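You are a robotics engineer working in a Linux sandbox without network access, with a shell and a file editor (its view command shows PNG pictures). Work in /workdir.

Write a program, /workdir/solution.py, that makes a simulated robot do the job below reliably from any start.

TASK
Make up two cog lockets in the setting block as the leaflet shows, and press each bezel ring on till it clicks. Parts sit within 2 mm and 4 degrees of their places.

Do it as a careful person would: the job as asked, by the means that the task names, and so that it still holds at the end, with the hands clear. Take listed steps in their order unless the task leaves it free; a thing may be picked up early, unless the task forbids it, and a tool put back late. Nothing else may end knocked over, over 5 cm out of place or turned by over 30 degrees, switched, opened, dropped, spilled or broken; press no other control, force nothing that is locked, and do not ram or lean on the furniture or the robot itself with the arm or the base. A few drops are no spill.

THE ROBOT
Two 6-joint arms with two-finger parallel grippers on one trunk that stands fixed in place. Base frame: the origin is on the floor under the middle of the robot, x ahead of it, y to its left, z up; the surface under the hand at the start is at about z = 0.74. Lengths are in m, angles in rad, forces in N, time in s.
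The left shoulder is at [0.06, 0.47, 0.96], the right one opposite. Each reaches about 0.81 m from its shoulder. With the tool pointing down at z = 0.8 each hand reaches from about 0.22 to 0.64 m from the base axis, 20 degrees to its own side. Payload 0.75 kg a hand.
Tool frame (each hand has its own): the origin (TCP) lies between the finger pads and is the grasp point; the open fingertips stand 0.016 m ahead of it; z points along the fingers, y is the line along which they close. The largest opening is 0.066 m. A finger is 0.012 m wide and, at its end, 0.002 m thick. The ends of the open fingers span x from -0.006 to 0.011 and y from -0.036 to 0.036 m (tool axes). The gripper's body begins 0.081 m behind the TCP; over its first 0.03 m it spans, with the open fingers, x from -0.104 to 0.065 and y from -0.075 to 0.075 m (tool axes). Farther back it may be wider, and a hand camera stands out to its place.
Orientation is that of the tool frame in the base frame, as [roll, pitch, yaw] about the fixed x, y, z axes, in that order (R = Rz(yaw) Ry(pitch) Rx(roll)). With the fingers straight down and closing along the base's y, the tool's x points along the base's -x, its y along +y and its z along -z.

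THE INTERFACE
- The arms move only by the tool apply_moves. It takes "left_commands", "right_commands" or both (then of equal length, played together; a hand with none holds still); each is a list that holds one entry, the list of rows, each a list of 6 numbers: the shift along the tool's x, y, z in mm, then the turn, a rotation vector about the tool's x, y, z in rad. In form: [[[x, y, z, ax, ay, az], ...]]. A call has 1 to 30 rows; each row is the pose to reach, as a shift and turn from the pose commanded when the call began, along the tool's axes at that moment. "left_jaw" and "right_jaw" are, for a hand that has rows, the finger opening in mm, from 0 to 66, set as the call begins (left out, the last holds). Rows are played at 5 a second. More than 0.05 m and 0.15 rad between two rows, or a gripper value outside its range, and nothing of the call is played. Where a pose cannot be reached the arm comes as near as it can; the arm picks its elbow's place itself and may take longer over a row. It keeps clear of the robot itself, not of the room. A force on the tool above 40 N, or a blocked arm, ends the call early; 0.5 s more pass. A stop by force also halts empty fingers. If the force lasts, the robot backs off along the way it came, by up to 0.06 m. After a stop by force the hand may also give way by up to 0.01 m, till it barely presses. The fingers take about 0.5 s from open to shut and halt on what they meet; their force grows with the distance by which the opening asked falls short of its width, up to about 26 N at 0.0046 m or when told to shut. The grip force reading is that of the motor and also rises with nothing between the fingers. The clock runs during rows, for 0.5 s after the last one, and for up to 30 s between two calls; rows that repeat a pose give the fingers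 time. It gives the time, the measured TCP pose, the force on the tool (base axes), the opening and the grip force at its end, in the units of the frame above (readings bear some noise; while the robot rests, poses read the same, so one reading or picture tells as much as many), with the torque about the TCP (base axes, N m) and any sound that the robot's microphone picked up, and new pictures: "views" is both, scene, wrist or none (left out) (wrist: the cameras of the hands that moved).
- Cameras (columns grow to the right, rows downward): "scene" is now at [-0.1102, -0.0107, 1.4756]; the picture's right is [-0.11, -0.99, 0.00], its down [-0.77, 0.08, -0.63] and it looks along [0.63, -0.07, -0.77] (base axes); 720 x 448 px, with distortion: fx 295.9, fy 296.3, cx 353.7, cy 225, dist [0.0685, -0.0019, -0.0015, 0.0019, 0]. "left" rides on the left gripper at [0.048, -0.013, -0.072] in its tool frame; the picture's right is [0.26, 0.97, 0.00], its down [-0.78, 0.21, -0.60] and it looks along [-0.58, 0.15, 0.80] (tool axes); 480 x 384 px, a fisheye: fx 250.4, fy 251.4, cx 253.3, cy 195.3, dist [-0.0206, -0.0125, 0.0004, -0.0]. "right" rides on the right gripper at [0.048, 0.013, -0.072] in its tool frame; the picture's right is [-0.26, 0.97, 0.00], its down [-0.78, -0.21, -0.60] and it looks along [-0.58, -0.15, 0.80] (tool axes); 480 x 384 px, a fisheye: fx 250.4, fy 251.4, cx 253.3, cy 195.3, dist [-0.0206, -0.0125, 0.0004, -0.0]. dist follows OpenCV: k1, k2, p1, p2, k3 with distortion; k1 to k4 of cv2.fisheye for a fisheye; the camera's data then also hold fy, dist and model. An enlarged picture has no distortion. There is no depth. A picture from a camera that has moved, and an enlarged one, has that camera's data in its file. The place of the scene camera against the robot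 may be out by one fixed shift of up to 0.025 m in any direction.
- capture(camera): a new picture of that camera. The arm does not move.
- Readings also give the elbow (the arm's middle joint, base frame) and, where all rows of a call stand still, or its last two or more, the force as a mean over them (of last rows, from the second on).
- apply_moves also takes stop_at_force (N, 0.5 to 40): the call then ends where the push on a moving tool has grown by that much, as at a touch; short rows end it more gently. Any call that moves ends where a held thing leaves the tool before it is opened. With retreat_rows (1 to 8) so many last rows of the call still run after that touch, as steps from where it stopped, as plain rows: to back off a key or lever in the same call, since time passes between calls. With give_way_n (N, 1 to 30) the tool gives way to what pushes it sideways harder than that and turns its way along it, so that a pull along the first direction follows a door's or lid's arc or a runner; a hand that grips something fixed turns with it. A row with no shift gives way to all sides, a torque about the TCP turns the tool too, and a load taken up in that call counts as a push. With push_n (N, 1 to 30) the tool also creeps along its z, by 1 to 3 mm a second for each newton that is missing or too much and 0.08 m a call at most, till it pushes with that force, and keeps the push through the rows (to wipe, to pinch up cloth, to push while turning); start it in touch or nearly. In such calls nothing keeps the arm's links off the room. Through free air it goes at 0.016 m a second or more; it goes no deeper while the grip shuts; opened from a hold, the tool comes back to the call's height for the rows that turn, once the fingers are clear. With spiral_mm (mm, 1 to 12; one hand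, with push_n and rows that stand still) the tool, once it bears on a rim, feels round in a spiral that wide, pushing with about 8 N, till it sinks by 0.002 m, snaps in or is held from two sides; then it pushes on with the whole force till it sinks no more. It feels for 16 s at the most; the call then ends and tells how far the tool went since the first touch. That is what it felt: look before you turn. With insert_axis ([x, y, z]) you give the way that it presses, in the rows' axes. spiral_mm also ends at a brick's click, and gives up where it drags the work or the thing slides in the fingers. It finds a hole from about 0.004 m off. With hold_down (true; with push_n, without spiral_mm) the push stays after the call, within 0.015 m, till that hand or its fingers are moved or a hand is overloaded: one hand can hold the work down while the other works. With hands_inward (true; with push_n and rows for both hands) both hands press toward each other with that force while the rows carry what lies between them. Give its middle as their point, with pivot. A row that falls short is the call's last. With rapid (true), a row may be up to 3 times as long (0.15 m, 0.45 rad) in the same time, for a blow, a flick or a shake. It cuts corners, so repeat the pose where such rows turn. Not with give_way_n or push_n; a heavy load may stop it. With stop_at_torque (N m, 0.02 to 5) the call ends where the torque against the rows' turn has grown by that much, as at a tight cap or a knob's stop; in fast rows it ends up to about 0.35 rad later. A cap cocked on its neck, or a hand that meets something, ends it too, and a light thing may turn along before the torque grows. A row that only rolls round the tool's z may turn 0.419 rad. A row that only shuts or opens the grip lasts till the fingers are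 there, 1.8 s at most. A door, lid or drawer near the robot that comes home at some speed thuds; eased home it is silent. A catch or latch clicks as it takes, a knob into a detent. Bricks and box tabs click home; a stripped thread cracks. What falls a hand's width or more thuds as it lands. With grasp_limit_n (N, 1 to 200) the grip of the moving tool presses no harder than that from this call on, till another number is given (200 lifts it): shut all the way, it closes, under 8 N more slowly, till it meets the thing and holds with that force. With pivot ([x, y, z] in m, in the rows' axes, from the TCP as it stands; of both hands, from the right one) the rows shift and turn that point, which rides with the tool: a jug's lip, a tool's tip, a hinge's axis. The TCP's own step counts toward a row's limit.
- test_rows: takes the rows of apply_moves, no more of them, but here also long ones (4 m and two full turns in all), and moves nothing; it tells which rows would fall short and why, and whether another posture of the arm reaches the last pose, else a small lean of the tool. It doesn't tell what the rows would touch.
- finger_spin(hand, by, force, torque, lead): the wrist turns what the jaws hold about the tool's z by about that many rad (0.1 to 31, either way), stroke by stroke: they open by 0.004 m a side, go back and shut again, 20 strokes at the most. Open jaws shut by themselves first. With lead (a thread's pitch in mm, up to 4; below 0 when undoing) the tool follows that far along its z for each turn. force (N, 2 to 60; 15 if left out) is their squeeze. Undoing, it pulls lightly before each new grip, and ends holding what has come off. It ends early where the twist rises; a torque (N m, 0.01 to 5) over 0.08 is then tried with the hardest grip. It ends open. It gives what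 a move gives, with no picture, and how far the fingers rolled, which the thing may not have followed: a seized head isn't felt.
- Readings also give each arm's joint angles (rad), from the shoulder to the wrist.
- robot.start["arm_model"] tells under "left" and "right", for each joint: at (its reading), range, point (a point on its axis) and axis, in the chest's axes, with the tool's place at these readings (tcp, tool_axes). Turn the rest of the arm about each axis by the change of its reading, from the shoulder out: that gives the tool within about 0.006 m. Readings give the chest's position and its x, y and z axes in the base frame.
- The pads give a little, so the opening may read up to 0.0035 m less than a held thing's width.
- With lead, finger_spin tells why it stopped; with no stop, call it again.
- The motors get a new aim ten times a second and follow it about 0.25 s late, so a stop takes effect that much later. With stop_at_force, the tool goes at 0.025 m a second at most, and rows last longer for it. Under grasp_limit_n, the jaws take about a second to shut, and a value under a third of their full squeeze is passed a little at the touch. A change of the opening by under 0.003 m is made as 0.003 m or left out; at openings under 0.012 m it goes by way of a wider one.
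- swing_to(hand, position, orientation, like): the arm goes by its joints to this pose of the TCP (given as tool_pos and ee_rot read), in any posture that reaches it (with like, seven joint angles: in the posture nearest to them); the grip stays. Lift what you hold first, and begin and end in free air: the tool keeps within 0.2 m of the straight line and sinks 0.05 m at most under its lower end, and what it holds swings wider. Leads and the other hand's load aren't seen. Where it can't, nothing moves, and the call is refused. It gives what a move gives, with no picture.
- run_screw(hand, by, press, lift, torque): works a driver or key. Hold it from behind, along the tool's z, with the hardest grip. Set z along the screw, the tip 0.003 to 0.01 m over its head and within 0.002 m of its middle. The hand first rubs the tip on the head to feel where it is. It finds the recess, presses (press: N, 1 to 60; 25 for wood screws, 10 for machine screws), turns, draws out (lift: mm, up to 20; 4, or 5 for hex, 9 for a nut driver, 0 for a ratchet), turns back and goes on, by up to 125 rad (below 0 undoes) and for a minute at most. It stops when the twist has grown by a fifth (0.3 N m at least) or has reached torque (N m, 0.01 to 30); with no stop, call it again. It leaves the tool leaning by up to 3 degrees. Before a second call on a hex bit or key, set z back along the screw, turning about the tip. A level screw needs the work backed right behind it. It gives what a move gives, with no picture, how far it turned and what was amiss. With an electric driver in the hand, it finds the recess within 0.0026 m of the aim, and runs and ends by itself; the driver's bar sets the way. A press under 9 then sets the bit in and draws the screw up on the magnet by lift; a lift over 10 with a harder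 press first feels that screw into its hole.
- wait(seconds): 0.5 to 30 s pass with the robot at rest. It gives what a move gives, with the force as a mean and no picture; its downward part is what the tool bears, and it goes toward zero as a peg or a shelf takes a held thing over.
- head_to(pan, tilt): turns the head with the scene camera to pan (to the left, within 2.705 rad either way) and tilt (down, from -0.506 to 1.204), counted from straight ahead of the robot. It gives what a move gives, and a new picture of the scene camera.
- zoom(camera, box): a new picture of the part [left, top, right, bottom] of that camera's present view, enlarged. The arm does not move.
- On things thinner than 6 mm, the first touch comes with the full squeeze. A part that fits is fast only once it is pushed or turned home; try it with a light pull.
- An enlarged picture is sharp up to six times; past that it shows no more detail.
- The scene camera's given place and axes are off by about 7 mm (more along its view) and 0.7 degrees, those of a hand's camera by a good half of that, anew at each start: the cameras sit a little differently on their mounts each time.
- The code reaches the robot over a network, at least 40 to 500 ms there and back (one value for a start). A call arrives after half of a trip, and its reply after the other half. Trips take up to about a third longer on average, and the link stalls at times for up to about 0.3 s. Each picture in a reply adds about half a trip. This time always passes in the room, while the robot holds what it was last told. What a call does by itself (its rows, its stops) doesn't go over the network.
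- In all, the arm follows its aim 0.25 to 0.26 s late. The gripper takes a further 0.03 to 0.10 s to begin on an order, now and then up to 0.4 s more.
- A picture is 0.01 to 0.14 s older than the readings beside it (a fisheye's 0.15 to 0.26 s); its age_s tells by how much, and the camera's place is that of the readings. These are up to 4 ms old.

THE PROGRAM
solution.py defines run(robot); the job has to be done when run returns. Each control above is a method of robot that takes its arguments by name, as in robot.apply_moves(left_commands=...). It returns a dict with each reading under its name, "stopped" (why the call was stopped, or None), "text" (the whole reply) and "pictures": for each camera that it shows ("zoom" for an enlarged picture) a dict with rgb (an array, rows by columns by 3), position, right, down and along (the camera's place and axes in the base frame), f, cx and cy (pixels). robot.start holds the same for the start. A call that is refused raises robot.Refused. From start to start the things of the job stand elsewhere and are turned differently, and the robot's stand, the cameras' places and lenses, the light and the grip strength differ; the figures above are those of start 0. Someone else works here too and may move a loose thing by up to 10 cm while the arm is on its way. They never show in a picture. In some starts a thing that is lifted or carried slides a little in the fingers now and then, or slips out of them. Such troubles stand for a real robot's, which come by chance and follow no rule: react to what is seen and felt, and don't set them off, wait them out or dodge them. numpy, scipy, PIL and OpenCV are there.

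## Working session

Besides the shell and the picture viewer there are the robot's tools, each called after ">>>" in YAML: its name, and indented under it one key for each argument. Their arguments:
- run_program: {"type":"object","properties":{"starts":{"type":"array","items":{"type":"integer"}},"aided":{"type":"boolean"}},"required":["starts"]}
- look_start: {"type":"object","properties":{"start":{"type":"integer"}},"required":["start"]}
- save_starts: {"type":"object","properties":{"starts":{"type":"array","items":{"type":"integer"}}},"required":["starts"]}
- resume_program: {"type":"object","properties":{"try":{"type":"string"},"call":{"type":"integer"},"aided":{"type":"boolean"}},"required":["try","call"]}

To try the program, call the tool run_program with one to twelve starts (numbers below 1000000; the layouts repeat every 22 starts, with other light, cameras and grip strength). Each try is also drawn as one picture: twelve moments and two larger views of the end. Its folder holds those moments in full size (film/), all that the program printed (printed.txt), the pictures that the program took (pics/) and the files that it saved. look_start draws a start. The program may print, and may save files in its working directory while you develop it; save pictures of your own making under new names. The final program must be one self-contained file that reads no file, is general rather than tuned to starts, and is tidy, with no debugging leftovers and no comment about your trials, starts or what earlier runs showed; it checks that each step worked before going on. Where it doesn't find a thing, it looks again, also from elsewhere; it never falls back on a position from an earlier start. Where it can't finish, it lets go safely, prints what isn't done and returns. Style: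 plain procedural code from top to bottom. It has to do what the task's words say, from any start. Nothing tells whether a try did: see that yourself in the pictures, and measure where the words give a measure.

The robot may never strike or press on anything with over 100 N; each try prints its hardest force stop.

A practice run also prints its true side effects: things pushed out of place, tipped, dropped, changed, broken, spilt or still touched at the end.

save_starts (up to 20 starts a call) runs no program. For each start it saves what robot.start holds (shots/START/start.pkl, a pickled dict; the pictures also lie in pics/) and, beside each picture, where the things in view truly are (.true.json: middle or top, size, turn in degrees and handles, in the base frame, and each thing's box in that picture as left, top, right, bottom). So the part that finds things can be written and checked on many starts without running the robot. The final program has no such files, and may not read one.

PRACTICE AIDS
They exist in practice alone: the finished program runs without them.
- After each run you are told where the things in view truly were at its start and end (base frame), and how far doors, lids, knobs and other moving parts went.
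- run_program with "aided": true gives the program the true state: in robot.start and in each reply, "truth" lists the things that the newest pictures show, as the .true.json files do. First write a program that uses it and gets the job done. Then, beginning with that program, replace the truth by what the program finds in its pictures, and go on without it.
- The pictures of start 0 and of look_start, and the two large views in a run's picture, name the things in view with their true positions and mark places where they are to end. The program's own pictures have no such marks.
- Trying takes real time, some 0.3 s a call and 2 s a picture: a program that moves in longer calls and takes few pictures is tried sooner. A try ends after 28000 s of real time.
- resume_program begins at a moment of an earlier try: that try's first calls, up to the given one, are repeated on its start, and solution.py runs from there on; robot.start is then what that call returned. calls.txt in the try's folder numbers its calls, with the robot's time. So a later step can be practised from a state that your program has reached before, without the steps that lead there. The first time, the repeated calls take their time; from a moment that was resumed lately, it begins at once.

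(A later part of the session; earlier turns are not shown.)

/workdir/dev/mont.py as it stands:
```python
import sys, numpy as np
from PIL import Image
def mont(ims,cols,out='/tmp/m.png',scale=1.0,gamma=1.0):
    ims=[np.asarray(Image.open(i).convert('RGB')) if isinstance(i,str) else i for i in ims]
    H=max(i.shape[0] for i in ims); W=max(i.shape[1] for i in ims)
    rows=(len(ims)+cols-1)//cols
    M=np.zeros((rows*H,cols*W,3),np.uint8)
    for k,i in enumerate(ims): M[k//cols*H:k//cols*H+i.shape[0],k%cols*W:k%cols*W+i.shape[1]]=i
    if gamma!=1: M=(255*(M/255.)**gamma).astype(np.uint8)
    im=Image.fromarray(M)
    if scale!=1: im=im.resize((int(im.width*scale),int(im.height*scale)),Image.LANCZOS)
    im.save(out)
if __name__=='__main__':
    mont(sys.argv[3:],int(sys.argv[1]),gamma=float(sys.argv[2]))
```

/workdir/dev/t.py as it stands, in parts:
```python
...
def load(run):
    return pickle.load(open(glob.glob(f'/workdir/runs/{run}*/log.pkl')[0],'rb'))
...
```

>>> run_program:
  starts: [44,45,46,47]
  aided: true

```text
start 44: the program ran to its end; ended at 2210 s after 1138 calls; force stops 2, the hardest at 40 N; side effects: none; picture: runs/026_start44/film.png
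truly, at the start (base frame, m): locket case middle [0.471, 0.045, 0.765], turned -90.0 degrees; finished brass disc middle [0.467, 0.125, 0.761], turned -90.0 degrees; copper cog middle [0.579, -0.035, 0.762], turned -90.0 degrees; domed lens middle [0.562, 0.045, 0.765], turned -90.0 degrees; locket case middle [0.471, -0.245, 0.765], turned -90.0 degrees; finished brass disc middle [0.467, -0.325, 0.761], turned -90.0 degrees; copper cog middle [0.579, -0.165, 0.762], turned -90.0 degrees; domed lens middle [0.562, -0.245, 0.765], turned -90.0 degrees; bezel ring middle [0.562, 0.128, 0.764], turned -90.0 degrees; bezel ring middle [0.562, -0.328, 0.764], turned -90.0 degrees; setting block middle [0.482, -0.1, 0.762], turned -90.0 degrees; blue job board middle [0.517, -0.1, 0.752], turned -90.0 degrees; locket leaflet middle [0.768, -0.165, 0.873], turned -95.0 degrees
truly, at the end (base frame, m): locket case middle [0.488, -0.032, 0.777], turned -82.0 degrees; finished brass disc middle [0.484, -0.033, 0.776], turned -104.0 degrees; copper cog middle [0.483, -0.034, 0.778], turned -83.0 degrees; domed lens middle [0.587, 0.022, 0.753], turned -173.0 degrees; locket case middle [0.507, -0.201, 0.755], turned -94.0 degrees; finished brass disc middle [0.494, -0.118, 0.771], turned -74.0 degrees; copper cog middle [0.495, -0.124, 0.773], turned -82.0 degrees; domed lens middle [0.498, -0.127, 0.778], turned -75.0 degrees; bezel ring middle [0.484, -0.033, 0.781], turned -170.0 degrees; bezel ring middle [0.497, -0.125, 0.776], turned 34.0 degrees; wax tin middle [0.462, -0.71, 0.748], turned -90.0 degrees; pendant box middle [0.372, -0.71, 0.749], turned -86.0 degrees; blue job board middle [0.522, -0.092, 0.752], turned -91.0 degrees; setting block middle [0.49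, -0.077, 0.762], turned -82.0 degrees; teal mailer left inner wall middle [0.282, -0.736, 0.741], turned to -0.0 degrees (shut 90.0, open 0.0); locket leaflet middle [0.768, -0.165, 0.873], turned -95.0 degrees
truly, parts that move: teal mailer left inner wall turns from 90 (shut) to 0 (open) degrees: -0 at the start, -0 to -0 on the way, -0 at the end; teal mailer left wall top turns from 90 (shut) to 0 (open) degrees: -0 at the start, -0 to -0 on the way, -0 at the end

start 45: the program ran to its end; ended at 1757 s after 882 calls; force stops 1, the hardest at 40 N; side effects: none; picture: runs/026_start45/film.png
truly, at the start (base frame, m): locket case middle [0.471, 0.045, 0.765], turned -90.0 degrees; finished brass disc middle [0.467, 0.125, 0.761], turned -90.0 degrees; copper cog middle [0.579, -0.035, 0.762], turned -90.0 degrees; domed lens middle [0.562, 0.045, 0.765], turned -90.0 degrees; locket case middle [0.471, -0.245, 0.765], turned -90.0 degrees; finished brass disc middle [0.467, -0.325, 0.761], turned -90.0 degrees; copper cog middle [0.579, -0.165, 0.762], turned -90.0 degrees; domed lens middle [0.562, -0.245, 0.765], turned -90.0 degrees; bezel ring middle [0.562, 0.128, 0.764], turned -90.0 degrees; bezel ring middle [0.562, -0.328, 0.764], turned -90.0 degrees; setting block middle [0.482, -0.1, 0.762], turned -90.0 degrees; blue job board middle [0.517, -0.1, 0.752], turned -90.0 degrees
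truly, at the end (base frame, m): locket case middle [0.474, -0.062, 0.777], turned -82.0 degrees; finished brass disc middle [0.517, 0.057, 0.749], turned -105.0 degrees; copper cog middle [0.47, -0.064, 0.777], turned -79.0 degrees; domed lens middle [0.47, -0.063, 0.782], turned -104.0 degrees; locket case middle [0.487, -0.151, 0.777], turned -82.0 degrees; finished brass disc middle [0.486, -0.225, 0.749], turned -82.0 degrees; copper cog middle [0.482, -0.151, 0.777], turned -84.0 degrees; domed lens middle [0.482, -0.152, 0.782], turned 2.0 degrees; bezel ring middle [0.47, -0.063, 0.781], turned -107.0 degrees; bezel ring middle [0.483, -0.152, 0.781], turned 4.0 degrees; wax tin middle [0.462, -0.71, 0.748], turned -90.0 degrees; pendant box middle [0.372, -0.71, 0.749], turned -86.0 degrees; setting block middle [0.476, -0.107, 0.762], turned -82.0 degrees; blue job board middle [0.493, -0.112, 0.752], turned -94.0 degrees; teal mailer left inner wall middle [0.282, -0.736, 0.741], turned to -0.0 degrees (shut 90.0, open 0.0); teal mailer left wall top middle [0.282, -0.765, 0.741], turned to -0.0 degrees (shut 90.0, open 0.0)
truly, parts that move: teal mailer left inner wall turns from 90 (shut) to 0 (open) degrees: -0 at the start, -0 to -0 on the way, -0 at the end; teal mailer left wall top turns from 90 (shut) to 0 (open) degrees: -0 at the start, -0 to -0 on the way, -0 at the end; teal mailer left lid wing turns from 90 (shut) to 0 (open) degrees: 0 at the start, 0 to 0 on the way, 0 at the end

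start 46: the program ran to its end; ended at 1893 s after 968 calls; force stops 0; side effects: none; picture: runs/026_start46/film.png
truly, at the start (base frame, m): locket case middle [0.471, 0.045, 0.765], turned -90.0 degrees; finished brass disc middle [0.467, 0.125, 0.761], turned -90.0 degrees; copper cog middle [0.579, -0.035, 0.762], turned -90.0 degrees; domed lens middle [0.562, 0.045, 0.765], turned -90.0 degrees; locket case middle [0.471, -0.245, 0.765], turned -90.0 degrees; finished brass disc middle [0.467, -0.325, 0.761], turned -90.0 degrees; copper cog middle [0.579, -0.165, 0.762], turned -90.0 degrees; domed lens middle [0.562, -0.245, 0.765], turned -90.0 degrees; bezel ring middle [0.562, 0.128, 0.764], turned -90.0 degrees; bezel ring middle [0.562, -0.328, 0.764], turned -90.0 degrees; setting block middle [0.482, -0.1, 0.762], turned -90.0 degrees; blue job board middle [0.517, -0.1, 0.752], turned -90.0 degrees; locket leaflet middle [0.781, -0.187, 0.873], turned -93.0 degrees
truly, at the end (base frame, m): locket case middle [0.469, 0.007, 0.755], turned -63.0 degrees; finished brass disc middle [0.482, -0.063, 0.771], turned -99.0 degrees; copper cog middle [0.479, -0.062, 0.773], turned -90.0 degrees; domed lens middle [0.478, -0.071, 0.778], turned -115.0 degrees; locket case middle [0.486, -0.156, 0.777], turned -89.0 degrees; finished brass disc middle [0.481, -0.156, 0.776], turned -68.0 degrees; copper cog middle [0.481, -0.156, 0.778], turned -87.0 degrees; domed lens middle [0.481, -0.156, 0.783], turned -14.0 degrees; bezel ring middle [0.479, -0.066, 0.777], turned -107.0 degrees; bezel ring middle [0.482, -0.156, 0.781], turned -67.0 degrees; wax tin middle [0.462, -0.71, 0.748], turned -90.0 degrees; pendant box middle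 [0.372, -0.71, 0.749], turned -86.0 degrees; setting block middle [0.481, -0.11, 0.762], turned -89.0 degrees; blue job board middle [0.516, -0.099, 0.752], turned -90.0 degrees; teal mailer left inner wall middle [0.282, -0.736, 0.741], turned to -0.0 degrees (shut 90.0, open 0.0); locket leaflet middle [0.781, -0.187, 0.873], turned -93.0 degrees
truly, parts that move: teal mailer left inner wall turns from 90 (shut) to 0 (open) degrees: -0 at the start, -0 to -0 on the way, -0 at the end; teal mailer left wall top turns from 90 (shut) to 0 (open) degrees: -0 at the start, -0 to -0 on the way, -0 at the end

start 47: the program ran to its end; ended at 1664 s after 827 calls; force stops 0; side effects: none; picture: runs/026_start47/film.png
truly, at the start (base frame, m): locket case middle [0.471, 0.045, 0.765], turned -90.0 degrees; finished brass disc middle [0.467, 0.125, 0.761], turned -90.0 degrees; copper cog middle [0.579, -0.035, 0.762], turned -90.0 degrees; locket case middle [0.471, -0.245, 0.765], turned -90.0 degrees; finished brass disc middle [0.467, -0.325, 0.761], turned -90.0 degrees; copper cog middle [0.579, -0.165, 0.762], turned -90.0 degrees; bezel ring middle [0.562, 0.128, 0.764], turned -90.0 degrees; bezel ring middle [0.562, -0.328, 0.764], turned -90.0 degrees; teal mailer left inner wall middle [0.282, -0.736, 0.741], turned to -0.0 degrees (shut 90.0, open 0.0); teal mailer left wall top middle [0.282, -0.765, 0.741], turned to -0.0 degrees (shut 90.0, open 0.0); pendant box middle [0.372, -0.71, 0.749], turned -86.0 degrees; teal mailer left outer wall middle [0.282, -0.795, 0.741], turned to -0.0 degrees (shut 90.0, open 0.0); teal mailer left back ear middle [0.359, -0.803, 0.741], turned to 0.0 degrees (shut 90.0, open 0.0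); teal mailer left front ear middle [0.205, -0.803, 0.741], turned to -0.0 degrees (shut 90.0, open 0.0); wax tin middle [0.462, -0.71, 0.748], turned -90.0 degrees; teal mailer left lid wing middle [0.437, -0.814, 0.741], turned to 0.0 degrees (shut 90.0, open 0.0)
truly, at the end (base frame, m): locket case middle [0.5, -0.084, 0.777], turned -101.0 degrees; finished brass disc middle [0.484, 0.013, 0.749], turned -101.0 degrees; copper cog middle [0.496, -0.084, 0.777], turned -104.0 degrees; domed lens middle [0.496, -0.083, 0.782], turned -104.0 degrees; locket case middle [0.485, -0.172, 0.777], turned -99.0 degrees; finished brass disc middle [0.481, -0.172, 0.776], turned -84.0 degrees; copper cog middle [0.481, -0.172, 0.778], turned -101.0 degrees; domed lens middle [0.646, -0.207, 0.744], turned -33.0 degrees; bezel ring middle [0.496, -0.083, 0.781], turned -112.0 degrees; bezel ring middle [0.481, -0.172, 0.781], turned -42.0 degrees; wax tin middle [0.462, -0.71, 0.748], turned -90.0 degrees; setting block middle [0.489, -0.127, 0.762], turned -100.0 degrees; pendant box middle [0.372, -0.71, 0.749], turned -86.0 degrees; blue job board middle [0.515, -0.093, 0.752], turned -90.0 degrees; teal mailer left inner wall middle [0.282, -0.736, 0.741], turned to -0.0 degrees (shut 90.0, open 0.0); locket leaflet middle [0.781, -0.166, 0.873], turned -94.0 degrees
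truly, parts that move: teal mailer left inner wall turns from 90 (shut) to 0 (open) degrees: -0 at the start, -0 to -0 on the way, -0 at the end; teal mailer left wall top turns from 90 (shut) to 0 (open) degrees: -0 at the start, -0 to -0 on the way, -0 at the end; teal mailer left outer wall turns from 90 (shut) to 0 (open) degrees: -0 at the start, -0 to -0 on the way, -0 at the end; teal mailer left back ear turns from 90 (shut) to 0 (open) degrees: 0 at the start, 0 to 0 on the way, 0 at the end; teal mailer left front ear turns from 90 (shut) to 0 (open) degrees: -0 at the start, -0 to -0 on the way, -0 at the end; teal mailer left lid wing turns from 90 (shut) to 0 (open) degrees: 0 at the start, 0 to 0 on the way, 0 at the end
```

```bash
cd /workdir; cat > dev/t41.py <<'E'
exec(open('/workdir/dev/t.py').read())
np.set_printoptions(precision=1)
keep=sys.argv[2].split(',') if len(sys.argv)>2 else ['PART','DROP','TROUBLE','inspect','touch','lifted','nudged','SEATED','FAILED','FLIPPED','pressed']
for run in sorted(glob.glob(f'/workdir/runs/{sys.argv[1]}*')):
    L=pickle.load(open(run+'/log.pkl','rb')); print(run[-10:]); last=None
    for i,e in enumerate(L):
        if e[0]=='call' and e[3].get('stopped') : print('   ',i,'STOP',e[3]['stopped'][:70])
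        if e[0]!='note' or e[1].strip() not in keep: continue
        a=e[3]
        if e[1]=='inspect': a=a[-1][1:] if a[-1] else a
        print('' if e[1]=='PART' else '   ',i,e[1],(e[2] or ' ')[0],*a)
E
python3 dev/t41.py 026_start44
```

```text
26_start44
 17 PART   case -1 13.0
    45 lifted r [1.3 0.2 1.2] 0.1 0.98 50.8
    49 DROP r case -1 way 0.15 [  -5.7 -126.1   83.4]
    50 TROUBLE   dropped for practice
    68 inspect r [1.6, -75.2, -16.7] 2 15
    103 STOP stopped in row 7 (right hand): the force on the tool passed its limit 
    104 TROUBLE   the right arm was stopped: stopped in row 7 (right hand): the force on the tool passed its
    127 inspect r [3.6, -77.2, -16.7] 2 15
    160 STOP stopped in row 10 (right hand): the force on the tool passed its limit
    161 TROUBLE   the right arm was stopped: stopped in row 10 (right hand): the force on the tool passed it
    184 inspect r [3.6, -76.2, -16.7] 2 15
    214 touch r 31.3 [   0.7 -117.6   31.3] [0.3 0.4 0.4]
    219 lifted r [  1.4   0.7 -11. ] 1.7 0.06 0.0
    220 TROUBLE   the case is not in the hand
    237 inspect r [9.5, -73.1, -21.7] -2 0
    311 touch r 23.00354585538366 [  11.3 -113.9   21.8] [ 0.   2.1 -0.1]
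    316 lifted r [ 0.2 -0.1 -7.9] -0.7 0.86 45.7
    317 TROUBLE   the case is not in the hand
    337 inspect r [-7.2, -82.2, -21.7] -9 0
    363 touch r 21.000000000000004 [  11.  -112.4   19.1] [0.  0.2 0.2]
    368 lifted r [ 1.8  0.  -8.1] -2.9 0.99 45.2
    369 TROUBLE   the case is not in the hand
    372 FAILED   case -1 ('case', [-4.4, -82.6, -21.7], -13, 0)
 373 PART   case 1 348.2
    399 lifted l [-0.3 -0.1  2.4] -0.0 0.86 50.2
    403 DROP l case 1 way 0 [-12.  134.1  81. ]
    404 TROUBLE   dropped for practice
    423 inspect r [4.2, 78.7, -11.7] 7 0
    461 lifted l [ 1.8 -0.1  2.5] 17.2 0.79 50.6
    490 inspect l [-0.2, 0.7, 0.3] 2 0
    491 SEATED   case 1 2 ('case', [-0.2, 0.7, 0.3], 2, 0)
 492 PART   disc -1 407.5
    519 lifted r [ 2.2 -0.   7.8] 0.3 1.0 39.2
    533 DROP r disc -1 hover 0.06 [  8.7 -27.9  47.5]
    534 TROUBLE   dropped for practice
    553 inspect r [-0.3, 4.6, -0.5] 7 0
    587 nudged r [-0.2  0.9 12.5] 39.1 -90
    592 inspect r [-0.3, 4.6, -0.5] 7 0
    611 nudged r [-0.7 -0.3 11.5] 39.1 -88
    616 inspect r [-0.3, 4.6, -0.5] 7 0
    633 nudged r [-0.3 -0.1 12. ] 40.3 -89
    638 inspect r [-0.3, 4.6, -0.5] 7 0
    659 nudged r [-1.3 -1.3 11.2] 39.2 -88
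    664 inspect r [-0.3, 4.6, -0.5] 7 0
    697 nudged r [-0.2 -0.9 11.4] 42.1 -87
    702 inspect r [-0.3, 4.6, -0.5] 7 0
    703 FAILED   disc -1 ('disc', [-0.3, 4.6, -0.5], 7, 0)
 704 PART   disc 1 630.9
    735 lifted l [ 1.9 -0.   8.6] -0.2 1.0 39.2
    753 DROP l disc 1 hover 0 [-4.  57.8 46.2]
    754 TROUBLE   dropped for practice
    775 inspect r [0.3, 1.5, 4.5] -19 0
    788 SEATED   disc 1 1 ('disc', [0.3, 1.5, 4.5], -19, 0)
 789 PART   cog -1 713.9
    815 lifted r [ 2.  -0.   6.9] 0.3 0.86 37.6
    827 DROP r cog -1 hover 0.0 [  8.8 -32.8  47. ]
    828 TROUBLE   dropped for practice
    845 inspect r [-0.3, -1.5, 1.0] -1 0
    879 nudged r [-1.4 -0.9 11.8] 41.8 105
    884 inspect r [-0.3, -1.5, 1.0] -1 0
    907 nudged r [-1.4 -1.3  9.7] 39.1 115
    912 inspect r [-0.3, -1.5, 1.0] -1 0
    963 nudged r [ 0.8 -0.6 11.8] 47.0 109
    972 nudged r [-0.2 -0.2 11.9] 39.4 109
    977 inspect r [-0.3, -1.5, 1.0] -1 0
    994 nudged r [-0.4  0.2 10.9] 42.1 104
    999 inspect r [-0.3, -1.5, 1.0] -1 0
    1018 nudged r [ 1.1  0.2 12.2] 36.2 115
    1023 inspect r [-0.3, -1.5, 1.0] -1 0
    1024 FAILED   cog -1 ('cog', [-0.3, -1.5, 1.0], -1, 0)
 1025 PART   cog 1 923.8
    1052 lifted r [ 1.2 -0.   6.8] -0.1 0.79 37.6
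    1068 DROP r cog 1 hover 0.89 [-0.7 59.3 46.9]
    1069 TROUBLE   dropped for practice
    1088 inspect r [0.1, 0.5, 6.0] 2 0
    1101 SEATED   cog 1 1 ('cog', [0.1, 0.5, 6.0], 2, 0)
 1102 PART   lens -1 985.1
    1128 lifted r [ 0.7 -0.1  5.9] 0.0 1.0 39.2
    1144 DROP r lens -1 hover 0.82 [ 14.5 -32.2  47.2]
    1145 TROUBLE   dropped for practice
    1164 inspect r [1.7, -1.8, 3.5] 4 0
    1194 nudged r [-1.1 -0.8 11.1] 39.2 92
    1199 inspect r [1.7, -1.8, 3.5] 4 0
    1220 nudged r [ 0.2  0.8 12.4] 39.1 88
    1225 inspect r [1.7, -1.8, 3.5] 4 0
    1248 nudged r [ 0.5 -0.5 11.8] 42.3 88
    1253 inspect r [1.7, -1.8, 3.5] 4 0
    1268 nudged r [ 0.5 -0.8 11.4] 39.2 89
    1273 inspect r [1.7, -1.8, 3.5] 4 0
    1288 nudged r [ 0.3 -0.8 11.8] 39.2 89
    1293 inspect r [1.7, -1.8, 3.5] 4 0
    1294 FAILED   lens -1 ('lens', [1.7, -1.8, 3.5], 4, 0)
 1295 PART   lens 1 1130.5
    1318 lifted l [-0.2  0.1  7.4] -0.4 1.0 39.1
    1322 DROP l lens 1 way 0.01 [ 85.1 135.8  82.4]
    1323 TROUBLE   dropped for practice
    1344 inspect r [111.8, 40.6, -21.5] -91 180
    1357 FLIPPED   ('lens', [111.8, 40.6, -21.5], -91, 180)
 1358 PART   bezel -1 1185.6
    1384 lifted r [2.4 0.  3.5] -0.1 0.98 50.2
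    1400 DROP r bezel -1 hover 0.51 [  6.4 -31.   48. ]
    1401 TROUBLE   dropped for practice
    1418 inspect r [1.2, 1.3, 2.3] 9 6
    1456 touch r 40.39999999999996 [ 10.5 -30.1  35.8] [-0.   0.1  0.2]
    1461 lifted r [ 2.   0.3 -2. ] 18.0 0.84 49.5
    1496 inspect r [0.2, 1.4, 2.3] 9 6
    1513 touch r 40.39999999999995 [  9.6 -28.5  36.5] [0.3 0.5 0. ]
    1518 lifted r [ 1.5  0.1 -2.7] 17.9 0.71 49.9
    1567 inspect r [0.9, -1.9, 3.3] 53 2
    1584 touch r 40.399999999999956 [ 11.1 -31.2  34.9] [-0.1  0.7  0.2]
    1589 lifted r [-0.1  1.   0. ] 63.1 0.68 60.1
    1590 STOP stopped in row 4 (right hand): the held thing left the tool; the comma
    1591 TROUBLE   the right arm was stopped: stopped in row 4 (right hand): the held thing left the tool; th
    1609 inspect r [1.8, -0.9, 3.3] 53 2
    1642 touch r 40.39999999999995 [ 11.1 -29.6  35.7] [ 0.2 -0.1  0.1]
    1647 lifted r [ 1.7  0.1 -1. ] 61.9 0.68 50.6
    1696 inspect r [-1.1, -0.4, 2.3] 116 1
    1697 SEATED   bezel -1 5 ('bezel', [-1.1, -0.4, 2.3], 116, 1)
    1734 pressed r ('bezel', [-1.1, -0.4, 2.3], 116, 0) ('case', [-4.8, -78.5, -21.7], -13, 0) ('cog', [-1.4, -2.4, 1.0], -1, 0)
    1768 inspect r [-4.8, -78.5, -21.7] -13 0
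    1794 inspect r [-4.8, -78.5, -21.7] -13 0
 1795 PART   bezel 1 1537.4
    1818 lifted l [ 1.2 -0.1  3.4] -0.3 1.0 50.6
    1822 DROP l bezel 1 way 0.27 [ 68.2 174.4  85.3]
    1823 TROUBLE   dropped for practice
    1842 inspect r [89.4, 103.8, -15.7] -14 14
    1922 lifted l [-2.9 -0.3 -1.7] -9.0 0.02 43.2
    1923 TROUBLE   the bezel is not in the hand
    1942 inspect r [92.3, 109.5, -21.7] -12 0
    2013 touch l 23.0 [ 70.7 179.9  23.9] [ 0.7 -0.7  0.2]
    2018 lifted l [ 1.6 -0.8  0.2] -4.6 0.06 0.0
    2019 TROUBLE   the bezel is not in the hand
    2038 inspect r [89.0, 108.0, -21.7] -11 0
    2117 touch l 17.40312479954844 [ 65.8 178.9  18.4] [ 0.9 -2.1  1.1]
    2122 lifted l [7.  0.7 0.4] -0.3 0.13 12.2
    2123 TROUBLE   the bezel is not in the hand
    2144 inspect r [76.1, 123.0, -21.7] -41 0
    2182 lifted l [ 1.8  0.  -1.8] -32.1 0.0 50.6
    2183 STOP stopped in row 5 (left hand): the held thing left the tool; the comman
    2184 TROUBLE   the left arm was stopped: stopped in row 5 (left hand): the held thing left the tool; the 
    2205 inspect r [80.7, 112.3, -21.7] -41 0
    2237 touch l 17.40312479954844 [ 54.  182.6  10.4] [ 0.1  0.3 -0.3]
    2242 lifted l [ 2.8  0.5 -0.7] -32.1 0.04 49.7
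    2331 inspect l [-1.8, -0.3, 9.3] -85 0
    2332 FAILED   bezel 1 ('bezel', [-1.8, -0.3, 9.3], -85, 0)
    2370 pressed r ('bezel', [-1.8, -0.3, 7.3], -85, 0) ('case', [-1.1, -0.3, 0.3], 3, 0) ('cog', [-1.9, -1.3, 6.0], 2, 0)
    2402 inspect r [-0.1, -0.2, 0.3] 0 0
```

```bash
cd /workdir; python3 dev/t41.py '026_start4[567]' PART,DROP,inspect,touch,lifted,nudged,SEATED,FAILED,FLIPPED | awk '{ $1=$1; print }' | cut -c1-90
```

```text
26_start45
17 PART case -1 13.3
43 lifted r [0.9 0. 2.4] 0.9 0.98 50.0
47 DROP r case -1 way 0.96 [ -2.9 -53. 70.7]
64 inspect r [-14.4, -6.1, 3.3] 1 0
95 lifted r [ 0.4 -0.3 -3.1] 0.8 0.25 50.7
144 inspect r [-0.4, 0.0, 0.3] 0 0
145 SEATED case -1 2 ('case', [-0.4, 0.0, 0.3], 0, 0)
146 PART case 1 140.6
168 lifted r [-0.4 0.1 1.5] 0.6 0.9 50.3
172 DROP r case 1 way 0.39 [ -6.3 108.7 68.5]
189 inspect r [-3.4, 68.9, -5.7] 1 15
223 touch r 31.3 [ -3.7 114.8 31.2] [ 0.1 -0.4 0.5]
228 lifted r [-0.9 -0. 1.6] 1.6 0.11 0.0
248 inspect r [-24.4, 97.4, -11.7] 0 0
297 lifted r [-1.5 0. 0.9] -1.4 0.92 50.3
336 inspect r [-1.0, 0.1, 0.3] 0 0
337 SEATED case 1 3 ('case', [-1.0, 0.1, 0.3], 0, 0)
338 PART disc -1 322.6
364 lifted r [ 1.2 -0.2 7.3] 0.6 1.0 39.4
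368 DROP r disc -1 way 0.54 [ 6.4 -134.4 79.3]
385 inspect r [-1.0, -69.1, -15.5] 11 20
414 touch r 16.729415490822714 [ -1.7 -123.7 15.7] [ 0.2 -0.7 0.3]
419 lifted r [ 1.5 -0.2 5.5] 8.9 0.04 0.0
437 inspect r [-11.4, -74.5, -22.5] 0 0
512 touch r 16.36231615461238 [ 18.4 -116.5 16.3] [ 0.5 -1.7 0.5]
517 lifted r [-5.4 2.1 0. ] 8.6 1.0 33.8
537 inspect r [-10.3, -71.7, -22.5] -3 0
568 touch r 11.0 [ 33.7 -111.8 9.2] [ 0.2 -0.6 -0. ]
573 lifted r [-0.9 -0.1 -0.8] 9.9 1.0 39.4
574 STOP stopped in row 4 (right hand): the held thing left the tool; the comma
594 inspect r [-4.3, -71.5, -22.5] 1 0
623 touch r 11.0 [ 39.1 -110.6 9.3] [ 0.1 -0.6 -0.2]
628 lifted r [-0.6 -0.1 -1. ] 14.1 0.02 0.0
648 inspect r [-11.7, -74.5, -22.5] 2 0
676 touch r 11.0 [ 33.1 -116.9 9. ] [-0.1 -0.4 -0.1]
681 lifted r [-2.6 -0. -0.6] 15.1 1.0 39.4
682 STOP stopped in row 4 (right hand): the held thing left the tool; the comma
686 FAILED disc -1 ('disc', [-6.4, -72.3, -22.5], 0, 0)
687 PART disc 1 666.6
717 lifted l [ 1.9 -0.6 7.3] -0.4 0.09 38.9
737 inspect r [16.0, 176.9, -10.5] -13 0
769 lifted l [ 1.9 -0.6 8. ] -0.2 0.06 38.4
773 DROP l disc 1 way 0.27 [ 2.6 170. 87.8]
793 inspect r [42.2, 118.7, -22.5] -14 0
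826 touch l 11.0 [ 20.8 171.6 10.5] [-0.4 -0.2 -0.3]
831 lifted l [-2.1 -0.1 -1.8] -0.8 0.02 13.4
851 inspect r [61.6, 113.0, -22.5] -27 0
878 touch l 11.0 [ 41.8 172.4 10.4] [-0.1 -0.3 -0.2]
879 STOP stopped in row 1 (left hand): the force on the tool passed its limit a
883 lifted l [-3.5 -0.4 -2.3] -14.1 0.11 26.4
905 inspect r [64.3, 110.6, -22.5] -27 0
938 touch l 11.0 [ 45.8 168.6 10.5] [-0.3 -0.6 -0.1]
943 lifted l [-0.6 -0. -1.1] -14.3 1.0 39.4
944 STOP stopped in row 3 (left hand): the held thing left the tool; the comman
966 inspect r [63.3, 110.7, -22.5] -23 0
1001 touch l 11.0 [ 44.2 168.7 10.2] [ 0.1 -0.5 -0.5]
1006 lifted l [ 0.8 -0. -0.8] -10.3 1.0 39.3
1007 STOP stopped in row 4 (left hand): the held thing left the tool; the comman
1011 FAILED disc 1 ('disc', [64.4, 111.6, -22.5], -23, 0)
1012 PART cog -1 961.8
1035 lifted r [ 2.3 -0.1 7.3] 1.1 0.89 37.7
1049 DROP r cog -1 hover 0.52 [ 24.3 -38.5 47.4]
1069 inspect r [-0.0, 1.6, 5.0] -1 0
1081 SEATED cog -1 1 ('cog', [-0.0, 1.6, 5.0], -1, 0)
1082 PART cog 1 1053.8
1105 lifted r [-0.1 -0.1 6.1] 2.5 0.93 37.7
1119 DROP r cog 1 hover 0.48 [ 5.5 50.5 47.7]
1139 inspect r [1.2, -0.7, 5.0] 2 0
1152 SEATED cog 1 1 ('cog', [1.2, -0.7, 5.0], 2, 0)
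1153 PART lens -1 1113.0
1175 lifted r [ 2.7 -0.1 7. ] 0.2 1.0 39.3
1179 DROP r lens -1 way 0.08 [ 90. -129.3 77.7]
1196 inspect r [46.6, -90.8, -15.5] -15 19
1234 lifted r [0.9 0.4 6.4] -2.5 0.35 38.6
1292 inspect r [-0.0, 1.6, 7.5] 86 0
1293 SEATED lens -1 2 ('lens', [-0.0, 1.6, 7.5], 86, 0)
1294 PART lens 1 1246.3
1319 lifted l [3.4 0.2 7.6] -0.1 1.0 38.9
1339 DROP l lens 1 hover 0.34 [ 3.8 47.3 48.6]
1361 inspect r [1.3, 0.3, 7.5] -23 0
1374 SEATED lens 1 1 ('lens', [1.3, 0.3, 7.5], -23, 0)
1375 PART bezel -1 1325.2
1399 inspect r [10.7, -194.8, -9.7] -13 0
1431 lifted r [-0.3 -0. 3. ] 0.9 0.98 50.8
1432 STOP stopped in row 5 (right hand): the held thing left the tool; the comma
1451 inspect r [10.0, -192.7, -9.7] -5 0
1482 lifted r [-0.2 0.1 -1.6] 8.0 0.96 50.0
1486 DROP r bezel -1 way 0.59 [ 63.5 -114.6 78.3]
1503 inspect r [2.8, -78.6, -21.7] 10 1
1538 lifted r [-0.1 -0.1 -2.8] 22.0 0.48 49.6
1577 inspect r [-0.2, 0.6, 9.3] 88 0
1578 SEATED bezel -1 4 ('bezel', [-0.2, 0.6, 9.3], 88, 0)
1632 inspect r [0.4, -0.1, 0.3] 0 0
1633 PART bezel 1 1530.4
1660 lifted l [3.9 0.1 3.1] -0.3 1.0 50.7
1664 DROP l bezel 1 way 0.72 [37.3 99.2 76.8]
1687 inspect r [56.1, 38.0, -9.7] -21 29
1722 lifted r [0.7 1.2 2.9] -9.2 0.27 50.7
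1757 inspect r [-5.6, -5.8, 9.3] -25 15
1776 touch r 44.49999999999993 [ 3.4 40.7 39.3] [-0.4 0. 0.1]
1781 lifted r [1.5 0.2 3.1] -12.9 0.41 50.8
1840 inspect r [0.3, 0.4, 9.3] -25 0
1841 SEATED bezel 1 3 ('bezel', [0.3, 0.4, 9.3], -25, 0)
26_start46
17 PART case -1 13.3
45 lifted r [1.9 0.1 3.6] -0.1 0.98 50.6
49 DROP r case -1 way 0 [ -10.6 -139.1 77.5]
68 inspect r [0.6, -83.3, -15.7] 4 19
97 lifted r [ 0.9 -1.5 -1.3] 4.3 0.34 50.2
126 inspect r [0.6, 0.1, 0.3] -1 0
127 SEATED case -1 2 ('case', [0.6, 0.1, 0.3], -1, 0)
128 PART case 1 113.8
152 lifted r [0.4 0.1 2.6] -0.1 0.9 50.2
156 DROP r case 1 way 0.49 [ -6. 103.1 70.2]
175 inspect r [-5.4, 62.8, -9.7] 3 32
205 touch r 31.3 [ -5.4 109.2 31.3] [ 0.3 -0.6 0.6]
210 lifted r [ -7.1 -1.5 -10. ] 3.3 0.11 10.6
230 inspect r [-4.4, 63.4, -10.7] 8 32
262 touch r 31.3 [ -4.4 109.4 31.1] [ 0.5 -0.3 0.3]
267 lifted r [ -4.3 0.7 -10.6] 9.2 0.05 11.2
287 inspect r [-3.3, 63.1, -10.7] 12 32
317 touch r 31.3 [ -3.5 108.6 30.6] [ 0.2 -0.4 -0. ]
322 lifted r [ -6.5 0.5 -10.4] 14.2 0.04 9.0
340 inspect r [-3.3, 62.9, -10.7] 15 31
368 touch r 31.3 [ -3.9 107.9 30.6] [-0.1 -0.2 0.1]
373 lifted r [ -5.4 -0.2 -10.6] 16.5 0.02 12.5
391 inspect r [-2.2, 62.6, -10.7] 18 31
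421 touch r 31.3 [ -1.9 108.1 30.9] [ 0.1 -0.1 -0.2]
426 lifted r [ -5. 0.1 -10.6] 19.5 0.04 10.2
430 FAILED case 1 ('case', [-1.1, 63.4, -10.7], 22, 31)
431 PART disc -1 404.8
458 lifted r [ 0. -0.1 6.4] 0.3 1.0 39.0
476 DROP r disc -1 hover 0 [ -0.2 -46.8 48.1]
494 inspect r [1.0, 1.0, 4.5] 19 0
506 SEATED disc -1 1 ('disc', [1.0, 1.0, 4.5], 19, 0)
507 PART disc 1 467.1
533 lifted l [ 1. -0. 7.7] 0.0 1.0 39.0
537 DROP l disc 1 way 0.95 [ 3.1 54. 69.9]
557 inspect r [1.0, 2.0, -0.5] -10 0
596 nudged l [ 0.2 1.1 10.6] 42.2 -68
601 inspect l [1.0, 2.0, -0.5] -10 0
602 SEATED disc 1 2 ('disc', [1.0, 2.0, -0.5], -10, 0)
603 PART cog -1 528.8
629 lifted r [ 0.5 -0. 5.9] 0.2 0.88 37.8
633 DROP r cog -1 way 0.39 [ 62.7 -52. 70.7]
652 inspect r [64.0, -7.0, -22.0] -1 0
682 touch r 11.0 [ 65.1 -51.7 8.7] [ 0.3 -0.2 0. ]
687 lifted r [-0.4 0. 0.7] -1.6 0.88 37.8
720 inspect r [1.0, 1.0, 6.0] 0 0
721 SEATED cog -1 2 ('cog', [1.0, 1.0, 6.0], 0, 0)
722 PART cog 1 660.1
743 lifted r [-0.2 -0. 4.8] 0.3 0.83 37.8
759 DROP r cog 1 hover 0.79 [-1.5 48.8 48.1]
779 inspect r [-3.0, 4.0, 1.0] 0 0
816 nudged r [ 0.3 -0.9 11.3] 40.6 -92
821 inspect r [-3.0, 4.0, 1.0] 0 0
844 nudged r [ 0.8 -0.4 12.3] 40.6 -94
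849 inspect r [-3.0, 4.0, 1.0] 0 0
890 nudged r [-0.7 0.4 11.6] 39.0 -93
895 inspect r [-3.0, 4.0, 1.0] 0 0
928 nudged r [ 1. 0.6 11.9] 42.2 -94
933 inspect r [-3.0, 4.0, 1.0] 0 0
978 nudged r [-0.4 -1.1 11.6] 36.8 -93
983 inspect r [-3.0, 4.0, 1.0] 0 0
984 FAILED cog 1 ('cog', [-3.0, 4.0, 1.0], 0, 0)
985 PART lens -1 919.8
1008 lifted r [ 0.5 -0. 6.1] 0.2 1.0 39.0
1012 DROP r lens -1 way 0.79 [ 21. -66.9 64.6]
1031 inspect r [24.0, -27.0, 6.5] 9 20
1060 lifted r [-0.8 0.1 6.5] 9.1 0.32 38.7
1095 inspect r [-1.0, 0.0, 10.5] 74 5
1122 nudged r [-0. -0.4 12.3] 42.2 106
1127 inspect r [1.0, 1.0, 8.5] 73 0
1128 SEATED lens -1 3 ('lens', [1.0, 1.0, 8.5], 73, 0)
1129 PART lens 1 1032.0
1151 lifted l [1.8 0.1 8.5] -0.3 1.0 39.4
1155 DROP l lens 1 way 0.67 [30.5 75.4 79.1]
1177 inspect r [52.0, 32.0, -8.5] -18 46
1243 lifted r [ 1.5 -0.6 5.5] -17.7 0.07 33.3
1263 inspect r [56.5, 40.0, -10.5] -18 40
1300 lifted r [-0.7 -0.3 5.6] -16.8 0.24 37.8
1361 inspect r [-3.3, -5.9, 3.5] -24 0
1396 nudged l [-0.4 0.6 11. ] 39.0 83
1401 inspect l [-3.3, -5.9, 3.5] -24 0
1424 nudged r [-1.1 -1.7 10.5] 41.3 117
1429 inspect r [-3.3, -5.9, 3.5] -24 0
1460 nudged l [-1. 1. 10.8] 41.9 83
1465 inspect l [-3.3, -5.9, 3.5] -24 0
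1466 FAILED lens 1 ('lens', [-3.3, -5.9, 3.5], -24, 0)
1467 PART bezel -1 1369.0
1495 lifted r [0.7 0. 2.6] 0.4 0.98 50.6
1499 DROP r bezel -1 way 0.42 [ 58.1 -153.6 78.3]
1518 inspect r [57.5, -98.0, -15.7] 8 15
1547 lifted r [ 1.6 -0.2 3.4] 9.1 0.05 50.2
1582 inspect r [0.2, -0.0, 9.3] 20 0
1583 SEATED bezel -1 2 ('bezel', [0.2, -0.0, 9.3], 20, 0)
1647 inspect r [-0.2, -1.1, 0.3] 0 0
1648 PART bezel 1 1532.5
1677 lifted l [ 1.3 -0. 3.8] -0.1 1.0 50.6
1689 DROP l bezel 1 hover 0.59 [-4. 37.6 47.2]
1712 inspect r [-1.2, 0.0, 4.3] -19 9
1744 touch l 40.399999999999935 [-3.8 35.1 33.5] [0.1 0.4 0. ]
1749 lifted l [ 0.2 -0.6 0.8] -18.5 0.56 60.2
1750 STOP stopped in row 4 (left hand): the held thing left the tool; the comman
1772 inspect r [-0.2, 0.0, 3.3] -19 8
1801 touch r 40.399999999999935 [-2. 33.3 35.4] [-0.2 0.1 -0.2]
1806 lifted r [ 0.2 -0.3 0.8] -17.7 0.59 50.6
1855 inspect r [-0.2, 1.0, 3.3] -19 8
1870 touch r 44.49999999999993 [-2.6 34.2 38.5] [-0.3 0.2 -0. ]
1875 lifted r [-0.1 0.1 -1.8] -17.8 0.63 49.0
1876 STOP stopped in row 3 (right hand): the held thing left the tool; the comma
1895 inspect r [0.8, -0.0, 3.3] -18 8
1925 touch r 40.39999999999993 [-1. 32.9 35.2] [0.3 0.1 0.1]
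1930 lifted r [ 0.4 -0.1 -0.7] -16.8 0.48 50.6
1971 inspect r [-0.2, 0.0, 3.3] -17 8
1992 touch l 40.39999999999993 [-2.6 33.7 35.3] [-0.4 0.2 -0.3]
1997 lifted l [ 1.8 -1.1 2.8] -16.1 0.56 60.5
1998 STOP stopped in row 4 (left hand): the held thing left the tool; the comman
2001 FAILED bezel 1 ('bezel', [-0.2, -1.0, 3.3], -17, 8)
26_start47
17 PART case -1 11.9
41 lifted r [0.1 0.1 2.1] -0.6 0.96 50.3
45 DROP r case -1 way 0.78 [ -4.9 -67.3 71.6]
64 inspect r [-6.4, -25.1, 3.3] 1 0
97 lifted r [-0.4 -0.5 -4. ] 0.7 0.25 50.7
142 inspect r [-0.4, 0.0, 0.3] 0 0
143 SEATED case -1 2 ('case', [-0.4, 0.0, 0.3], 0, 0)
144 PART case 1 131.5
168 lifted r [0.6 0.1 2.2] -0.4 0.91 50.0
182 DROP r case 1 hover 0.56 [ 0.6 47.2 40.2]
202 inspect r [1.6, 2.9, 2.3] 1 5
241 lifted r [ 1.5 -0.2 -1.7] 0.3 0.14 50.0
270 inspect r [-0.4, 0.8, 0.3] 2 0
289 touch r 36.99999999999999 [-1.3 44.9 32.2] [0.6 0.3 0. ]
294 lifted r [1.8 0.6 0.7] 0.7 0.12 59.9
295 STOP stopped in row 4 (right hand): the held thing left the tool; the comma
314 inspect r [0.6, -0.1, 0.3] 1 0
327 SEATED case 1 3 ('case', [0.6, -0.1, 0.3], 1, 0)
328 PART disc -1 288.9
352 lifted r [-0.7 -0.2 6.3] 0.3 1.0 39.2
368 DROP r disc -1 hover 0.24 [ 1.1 -42.5 47.2]
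386 inspect r [-1.0, 0.0, 4.5] 16 0
398 SEATED disc -1 1 ('disc', [-1.0, 0.0, 4.5], 16, 0)
399 PART disc 1 349.7
421 lifted l [1.5 0.1 6.2] 0.1 1.0 39.2
425 DROP l disc 1 way 0.57 [ 7.7 119.3 78.8]
444 inspect r [5.0, 71.0, -17.5] -8 14
494 touch r 23.26751232982099 [ 4.3 117.9 23.8] [-0.3 -0.5 -0. ]
499 lifted r [ 2.4 -0.9 0.6] -7.8 0.72 0.0
517 inspect r [-21.7, 95.3, -22.5] 1 0
552 touch l 11.0 [ 7.6 110.9 9.5] [-0.5 -0.1 -0.7]
557 lifted l [-2.1 -0.1 -0.9] -6.5 1.0 39.2
558 STOP stopped in row 4 (left hand): the held thing left the tool; the comman
580 inspect r [-22.6, 94.2, -22.5] -2 0
613 touch l 11.0 [ 7.2 111.5 9.5] [-0.4 -0.3 -0.2]
618 lifted l [-0.4 -0. -0.9] -9.6 1.0 39.2
619 STOP stopped in row 3 (left hand): the held thing left the tool; the comman
641 inspect r [-22.5, 93.2, -22.5] -2 0
672 touch l 11.0 [ 7.1 109.3 9.6] [-0.5 -0.2 -0.3]
677 lifted l [-1.5 -0. -0.9] -9.4 1.0 39.2
678 STOP stopped in row 4 (left hand): the held thing left the tool; the comman
702 inspect r [-24.0, 90.0, -22.5] -3 0
729 touch l 11.0 [ 5.2 107. 9.7] [-0.5 0. -0.6]
734 lifted l [-1.8 -0. -0.9] -10.6 1.0 39.2
735 STOP stopped in row 4 (left hand): the held thing left the tool; the comman
739 FAILED disc 1 ('disc', [-23.9, 89.0, -22.5], -3, 0)
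740 PART cog -1 686.8
769 lifted r [ 0.6 -0. 7.3] 0.6 0.82 37.7
773 DROP r cog -1 way 0.41 [ 67.4 -68.9 73.2]
792 inspect r [61.2, 12.2, -22.0] 4 0
822 touch r 11.0 [ 67.1 -71.8 9.2] [-0.3 -0.9 -0.6]
827 lifted r [-2.8 -0.1 0.6] -3.5 0.95 37.7
890 inspect r [1.3, -0.3, 6.0] 0 0
891 SEATED cog -1 2 ('cog', [1.3, -0.3, 6.0], 0, 0)
892 PART cog 1 861.7
919 lifted r [-0.3 -0.1 6.4] 1.9 0.89 37.7
923 DROP r cog 1 way 0.3 [86.2 52.4 77.3]
942 inspect r [62.4, 35.5, -16.0] 7 19
981 lifted r [ 1.9 -0. 3.7] -1.8 0.15 27.4
1007 inspect r [59.8, 47.8, -14.0] -8 24
1037 touch r 17.403124799548443 [83.2 47.4 13. ] [-0.6 -0.3 -0.1]
1042 lifted r [ 1.8 -0. 5. ] -17.5 0.42 36.6
1125 inspect r [-0.1, 1.7, 5.0] 0 0
1126 SEATED cog 1 3 ('cog', [-0.1, 1.7, 5.0], 0, 0)
1127 PART lens -1 1091.0
1150 lifted r [ 1.3 -0.1 7.5] 0.5 1.0 39.2
1154 DROP r lens -1 way 0 [ 89.1 -141.5 79.1]
1173 inspect r [167.5, -6.7, -30.5] 67 180
1185 FLIPPED ('lens', [167.5, -6.7, -30.5], 67, 180)
1186 PART lens 1 1134.2
1208 lifted l [1.1 0.1 6. ] -0.5 1.0 39.2
1222 DROP l lens 1 hover 0.61 [18.2 10.8 45.9]
1245 inspect r [-0.9, 0.5, 7.5] -2 0
1258 SEATED lens 1 1 ('lens', [-0.9, 0.5, 7.5], -2, 0)
1259 PART bezel -1 1204.3
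1283 lifted r [0.3 0. 3.7] 0.1 0.98 50.3
1287 DROP r bezel -1 way 0.63 [ 41.4 -132. 69. ]
1306 inspect r [49.9, -47.8, -10.7] 12 29
1339 lifted r [ 0.3 -0.2 2.8] 2.1 0.09 48.5
1340 STOP stopped in row 1 (right hand): the held thing left the tool; the comma
1360 inspect r [47.2, -44.2, -9.7] 21 30
1391 lifted r [0. 0.6 1.8] 11.2 0.18 49.6
1393 STOP stopped in row 12 (right hand): the held thing left the tool; the comm
1410 inspect r [-16.3, -6.6, 8.3] 55 19
1441 lifted r [ 2.7 -0.4 1.5] 44.8 0.25 50.7
1530 inspect r [-0.2, 0.3, 9.3] 58 0
1531 SEATED bezel -1 4 ('bezel', [-0.2, 0.3, 9.3], 58, 0)
1564 PART bezel 1 1476.0
1587 lifted l [2.5 0. 4.3] 0.2 1.0 50.7
1605 DROP l bezel 1 hover 0 [15.3 11.3 48. ]
1628 inspect r [0.1, 0.7, 9.3] -9 0
1659 lifted r [-0.8 -0. 1.7] -19.2 0.76 50.3
1698 inspect r [0.1, 0.7, 9.3] -10 0
1699 SEATED bezel 1 2 ('bezel', [0.1, 0.7, 9.3], -10, 0)
1763 inspect r [-1.0, -0.7, 0.3] -1 0
```

```bash
cd /workdir; cat > dev/t42.py <<'E'
exec(open('/workdir/dev/t.py').read())
np.set_printoptions(precision=1)
W={'case': 'locket case', 'disc': 'brass disc', 'cog': 'copper cog', 'lens': 'domed lens', 'bezel': 'bezel ring'}
for run in sorted(sum((glob.glob(f'/workdir/runs/{a}*') for a in sys.argv[1:]),[])):
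    L=pickle.load(open(run+'/log.pkl','rb')); n=None; tot=0; cnt=0
    for i,e in enumerate(L):
        if e[0]=='note':
            if e[1]=='PART': kind,side=e[3][:2]
            if e[1]=='lifted': n=e[2]; hist=[]; cnt+=1
            if e[1] in('DROP','TROUBLE'): n=None
        if e[0]=='call' and n and e[1]=='apply_moves' and n+'_commands' in e[2]:
            r=e[3]
            if e[2].get(n+'_jaw')==66: n=None; continue
            p=np.array(r[n+'_tool_pos']); B=sorted([t for t in r.get('truth') or [] if W[kind] in t['name']],key=lambda t:np.linalg.norm(t['centre']-p))[:1]
            if not B: continue
            dz=(B[0]['centre'][2]-p[2])*1000
            hist.append((r['time_s'],dz,p,len(e[2][n+'_commands'][0])))
            if r['stopped'] or len(hist)>1 and abs(dz-hist[-2][1])>2.2:
                print(run[-11:],i,kind,side,'carry',cnt,'call',len(hist),'t %.1f'%r['time_s'],'since %.1f'%(r['time_s']-hist[0][0]),'dz',np.array([h[1] for h in hist[-4:]]),(r['stopped'] or '')[:17],hist[-1][3],np.array(B[0]['centre'])*1000,B[0]['tilt'])
E
python3 dev/t42.py 023 024
```

```text
/023_start3 488 bezel -1 carry 9 call 2 t 419.8 since 3.6 dz [-13.4 -10.2]  14 [ 481. -156.  818.] 2
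/023_start3 588 bezel 1 carry 10 call 2 t 514.5 since 4.4 dz [-10.9 -71.5] stopped in row 12 15 [525.  27. 752.] 0
024_start23 136 case 1 carry 2 call 23 t 137.3 since 60.9 dz [ -9.2 -10.1  -9.2 -13.3]  11 [486. -55. 783.] 2
024_start23 504 lens -1 carry 7 call 3 t 411.3 since 4.5 dz [ -9.8 -11.3 -14.5]  11 [ 476. -142.  795.] 2
024_start23 526 lens -1 carry 7 call 11 t 431.9 since 25.1 dz [-14.8 -14.9 -14.6 -24.9] stopped in row 5  10 [ 482. -145.  783.] 0
024_start27 104 case 1 carry 2 call 1 t 103.6 since 0.0 dz [-54.4] stopped in row 3  3 [470.  42. 765.] 0
024_start27 170 disc -1 carry 3 call 10 t 162.6 since 24.5 dz [ -9.8  -9.4  -9.9 -12.3]  10 [ 482. -147.  788.] 1
024_start30 166 case 1 carry 2 call 28 t 183.1 since 72.4 dz [-6.1 -6.4 -6.  -9.6]  10 [487.  -4. 783.] 1
024_start30 571 lens 1 carry 8 call 2 t 534.5 since 1.6 dz [-5.3 -8.2]  5 [479.  -1. 816.] 3
024_start31 754 bezel 1 carry 10 call 2 t 751.0 since 2.9 dz [-5.8 -3.5]  10 [471. -48. 805.] 1
024_start32 227 disc -1 carry 3 call 7 t 214.7 since 16.3 dz [ -6.9  -7.   -7.1 -13.3]  10 [ 481. -144.  787.] 0
```

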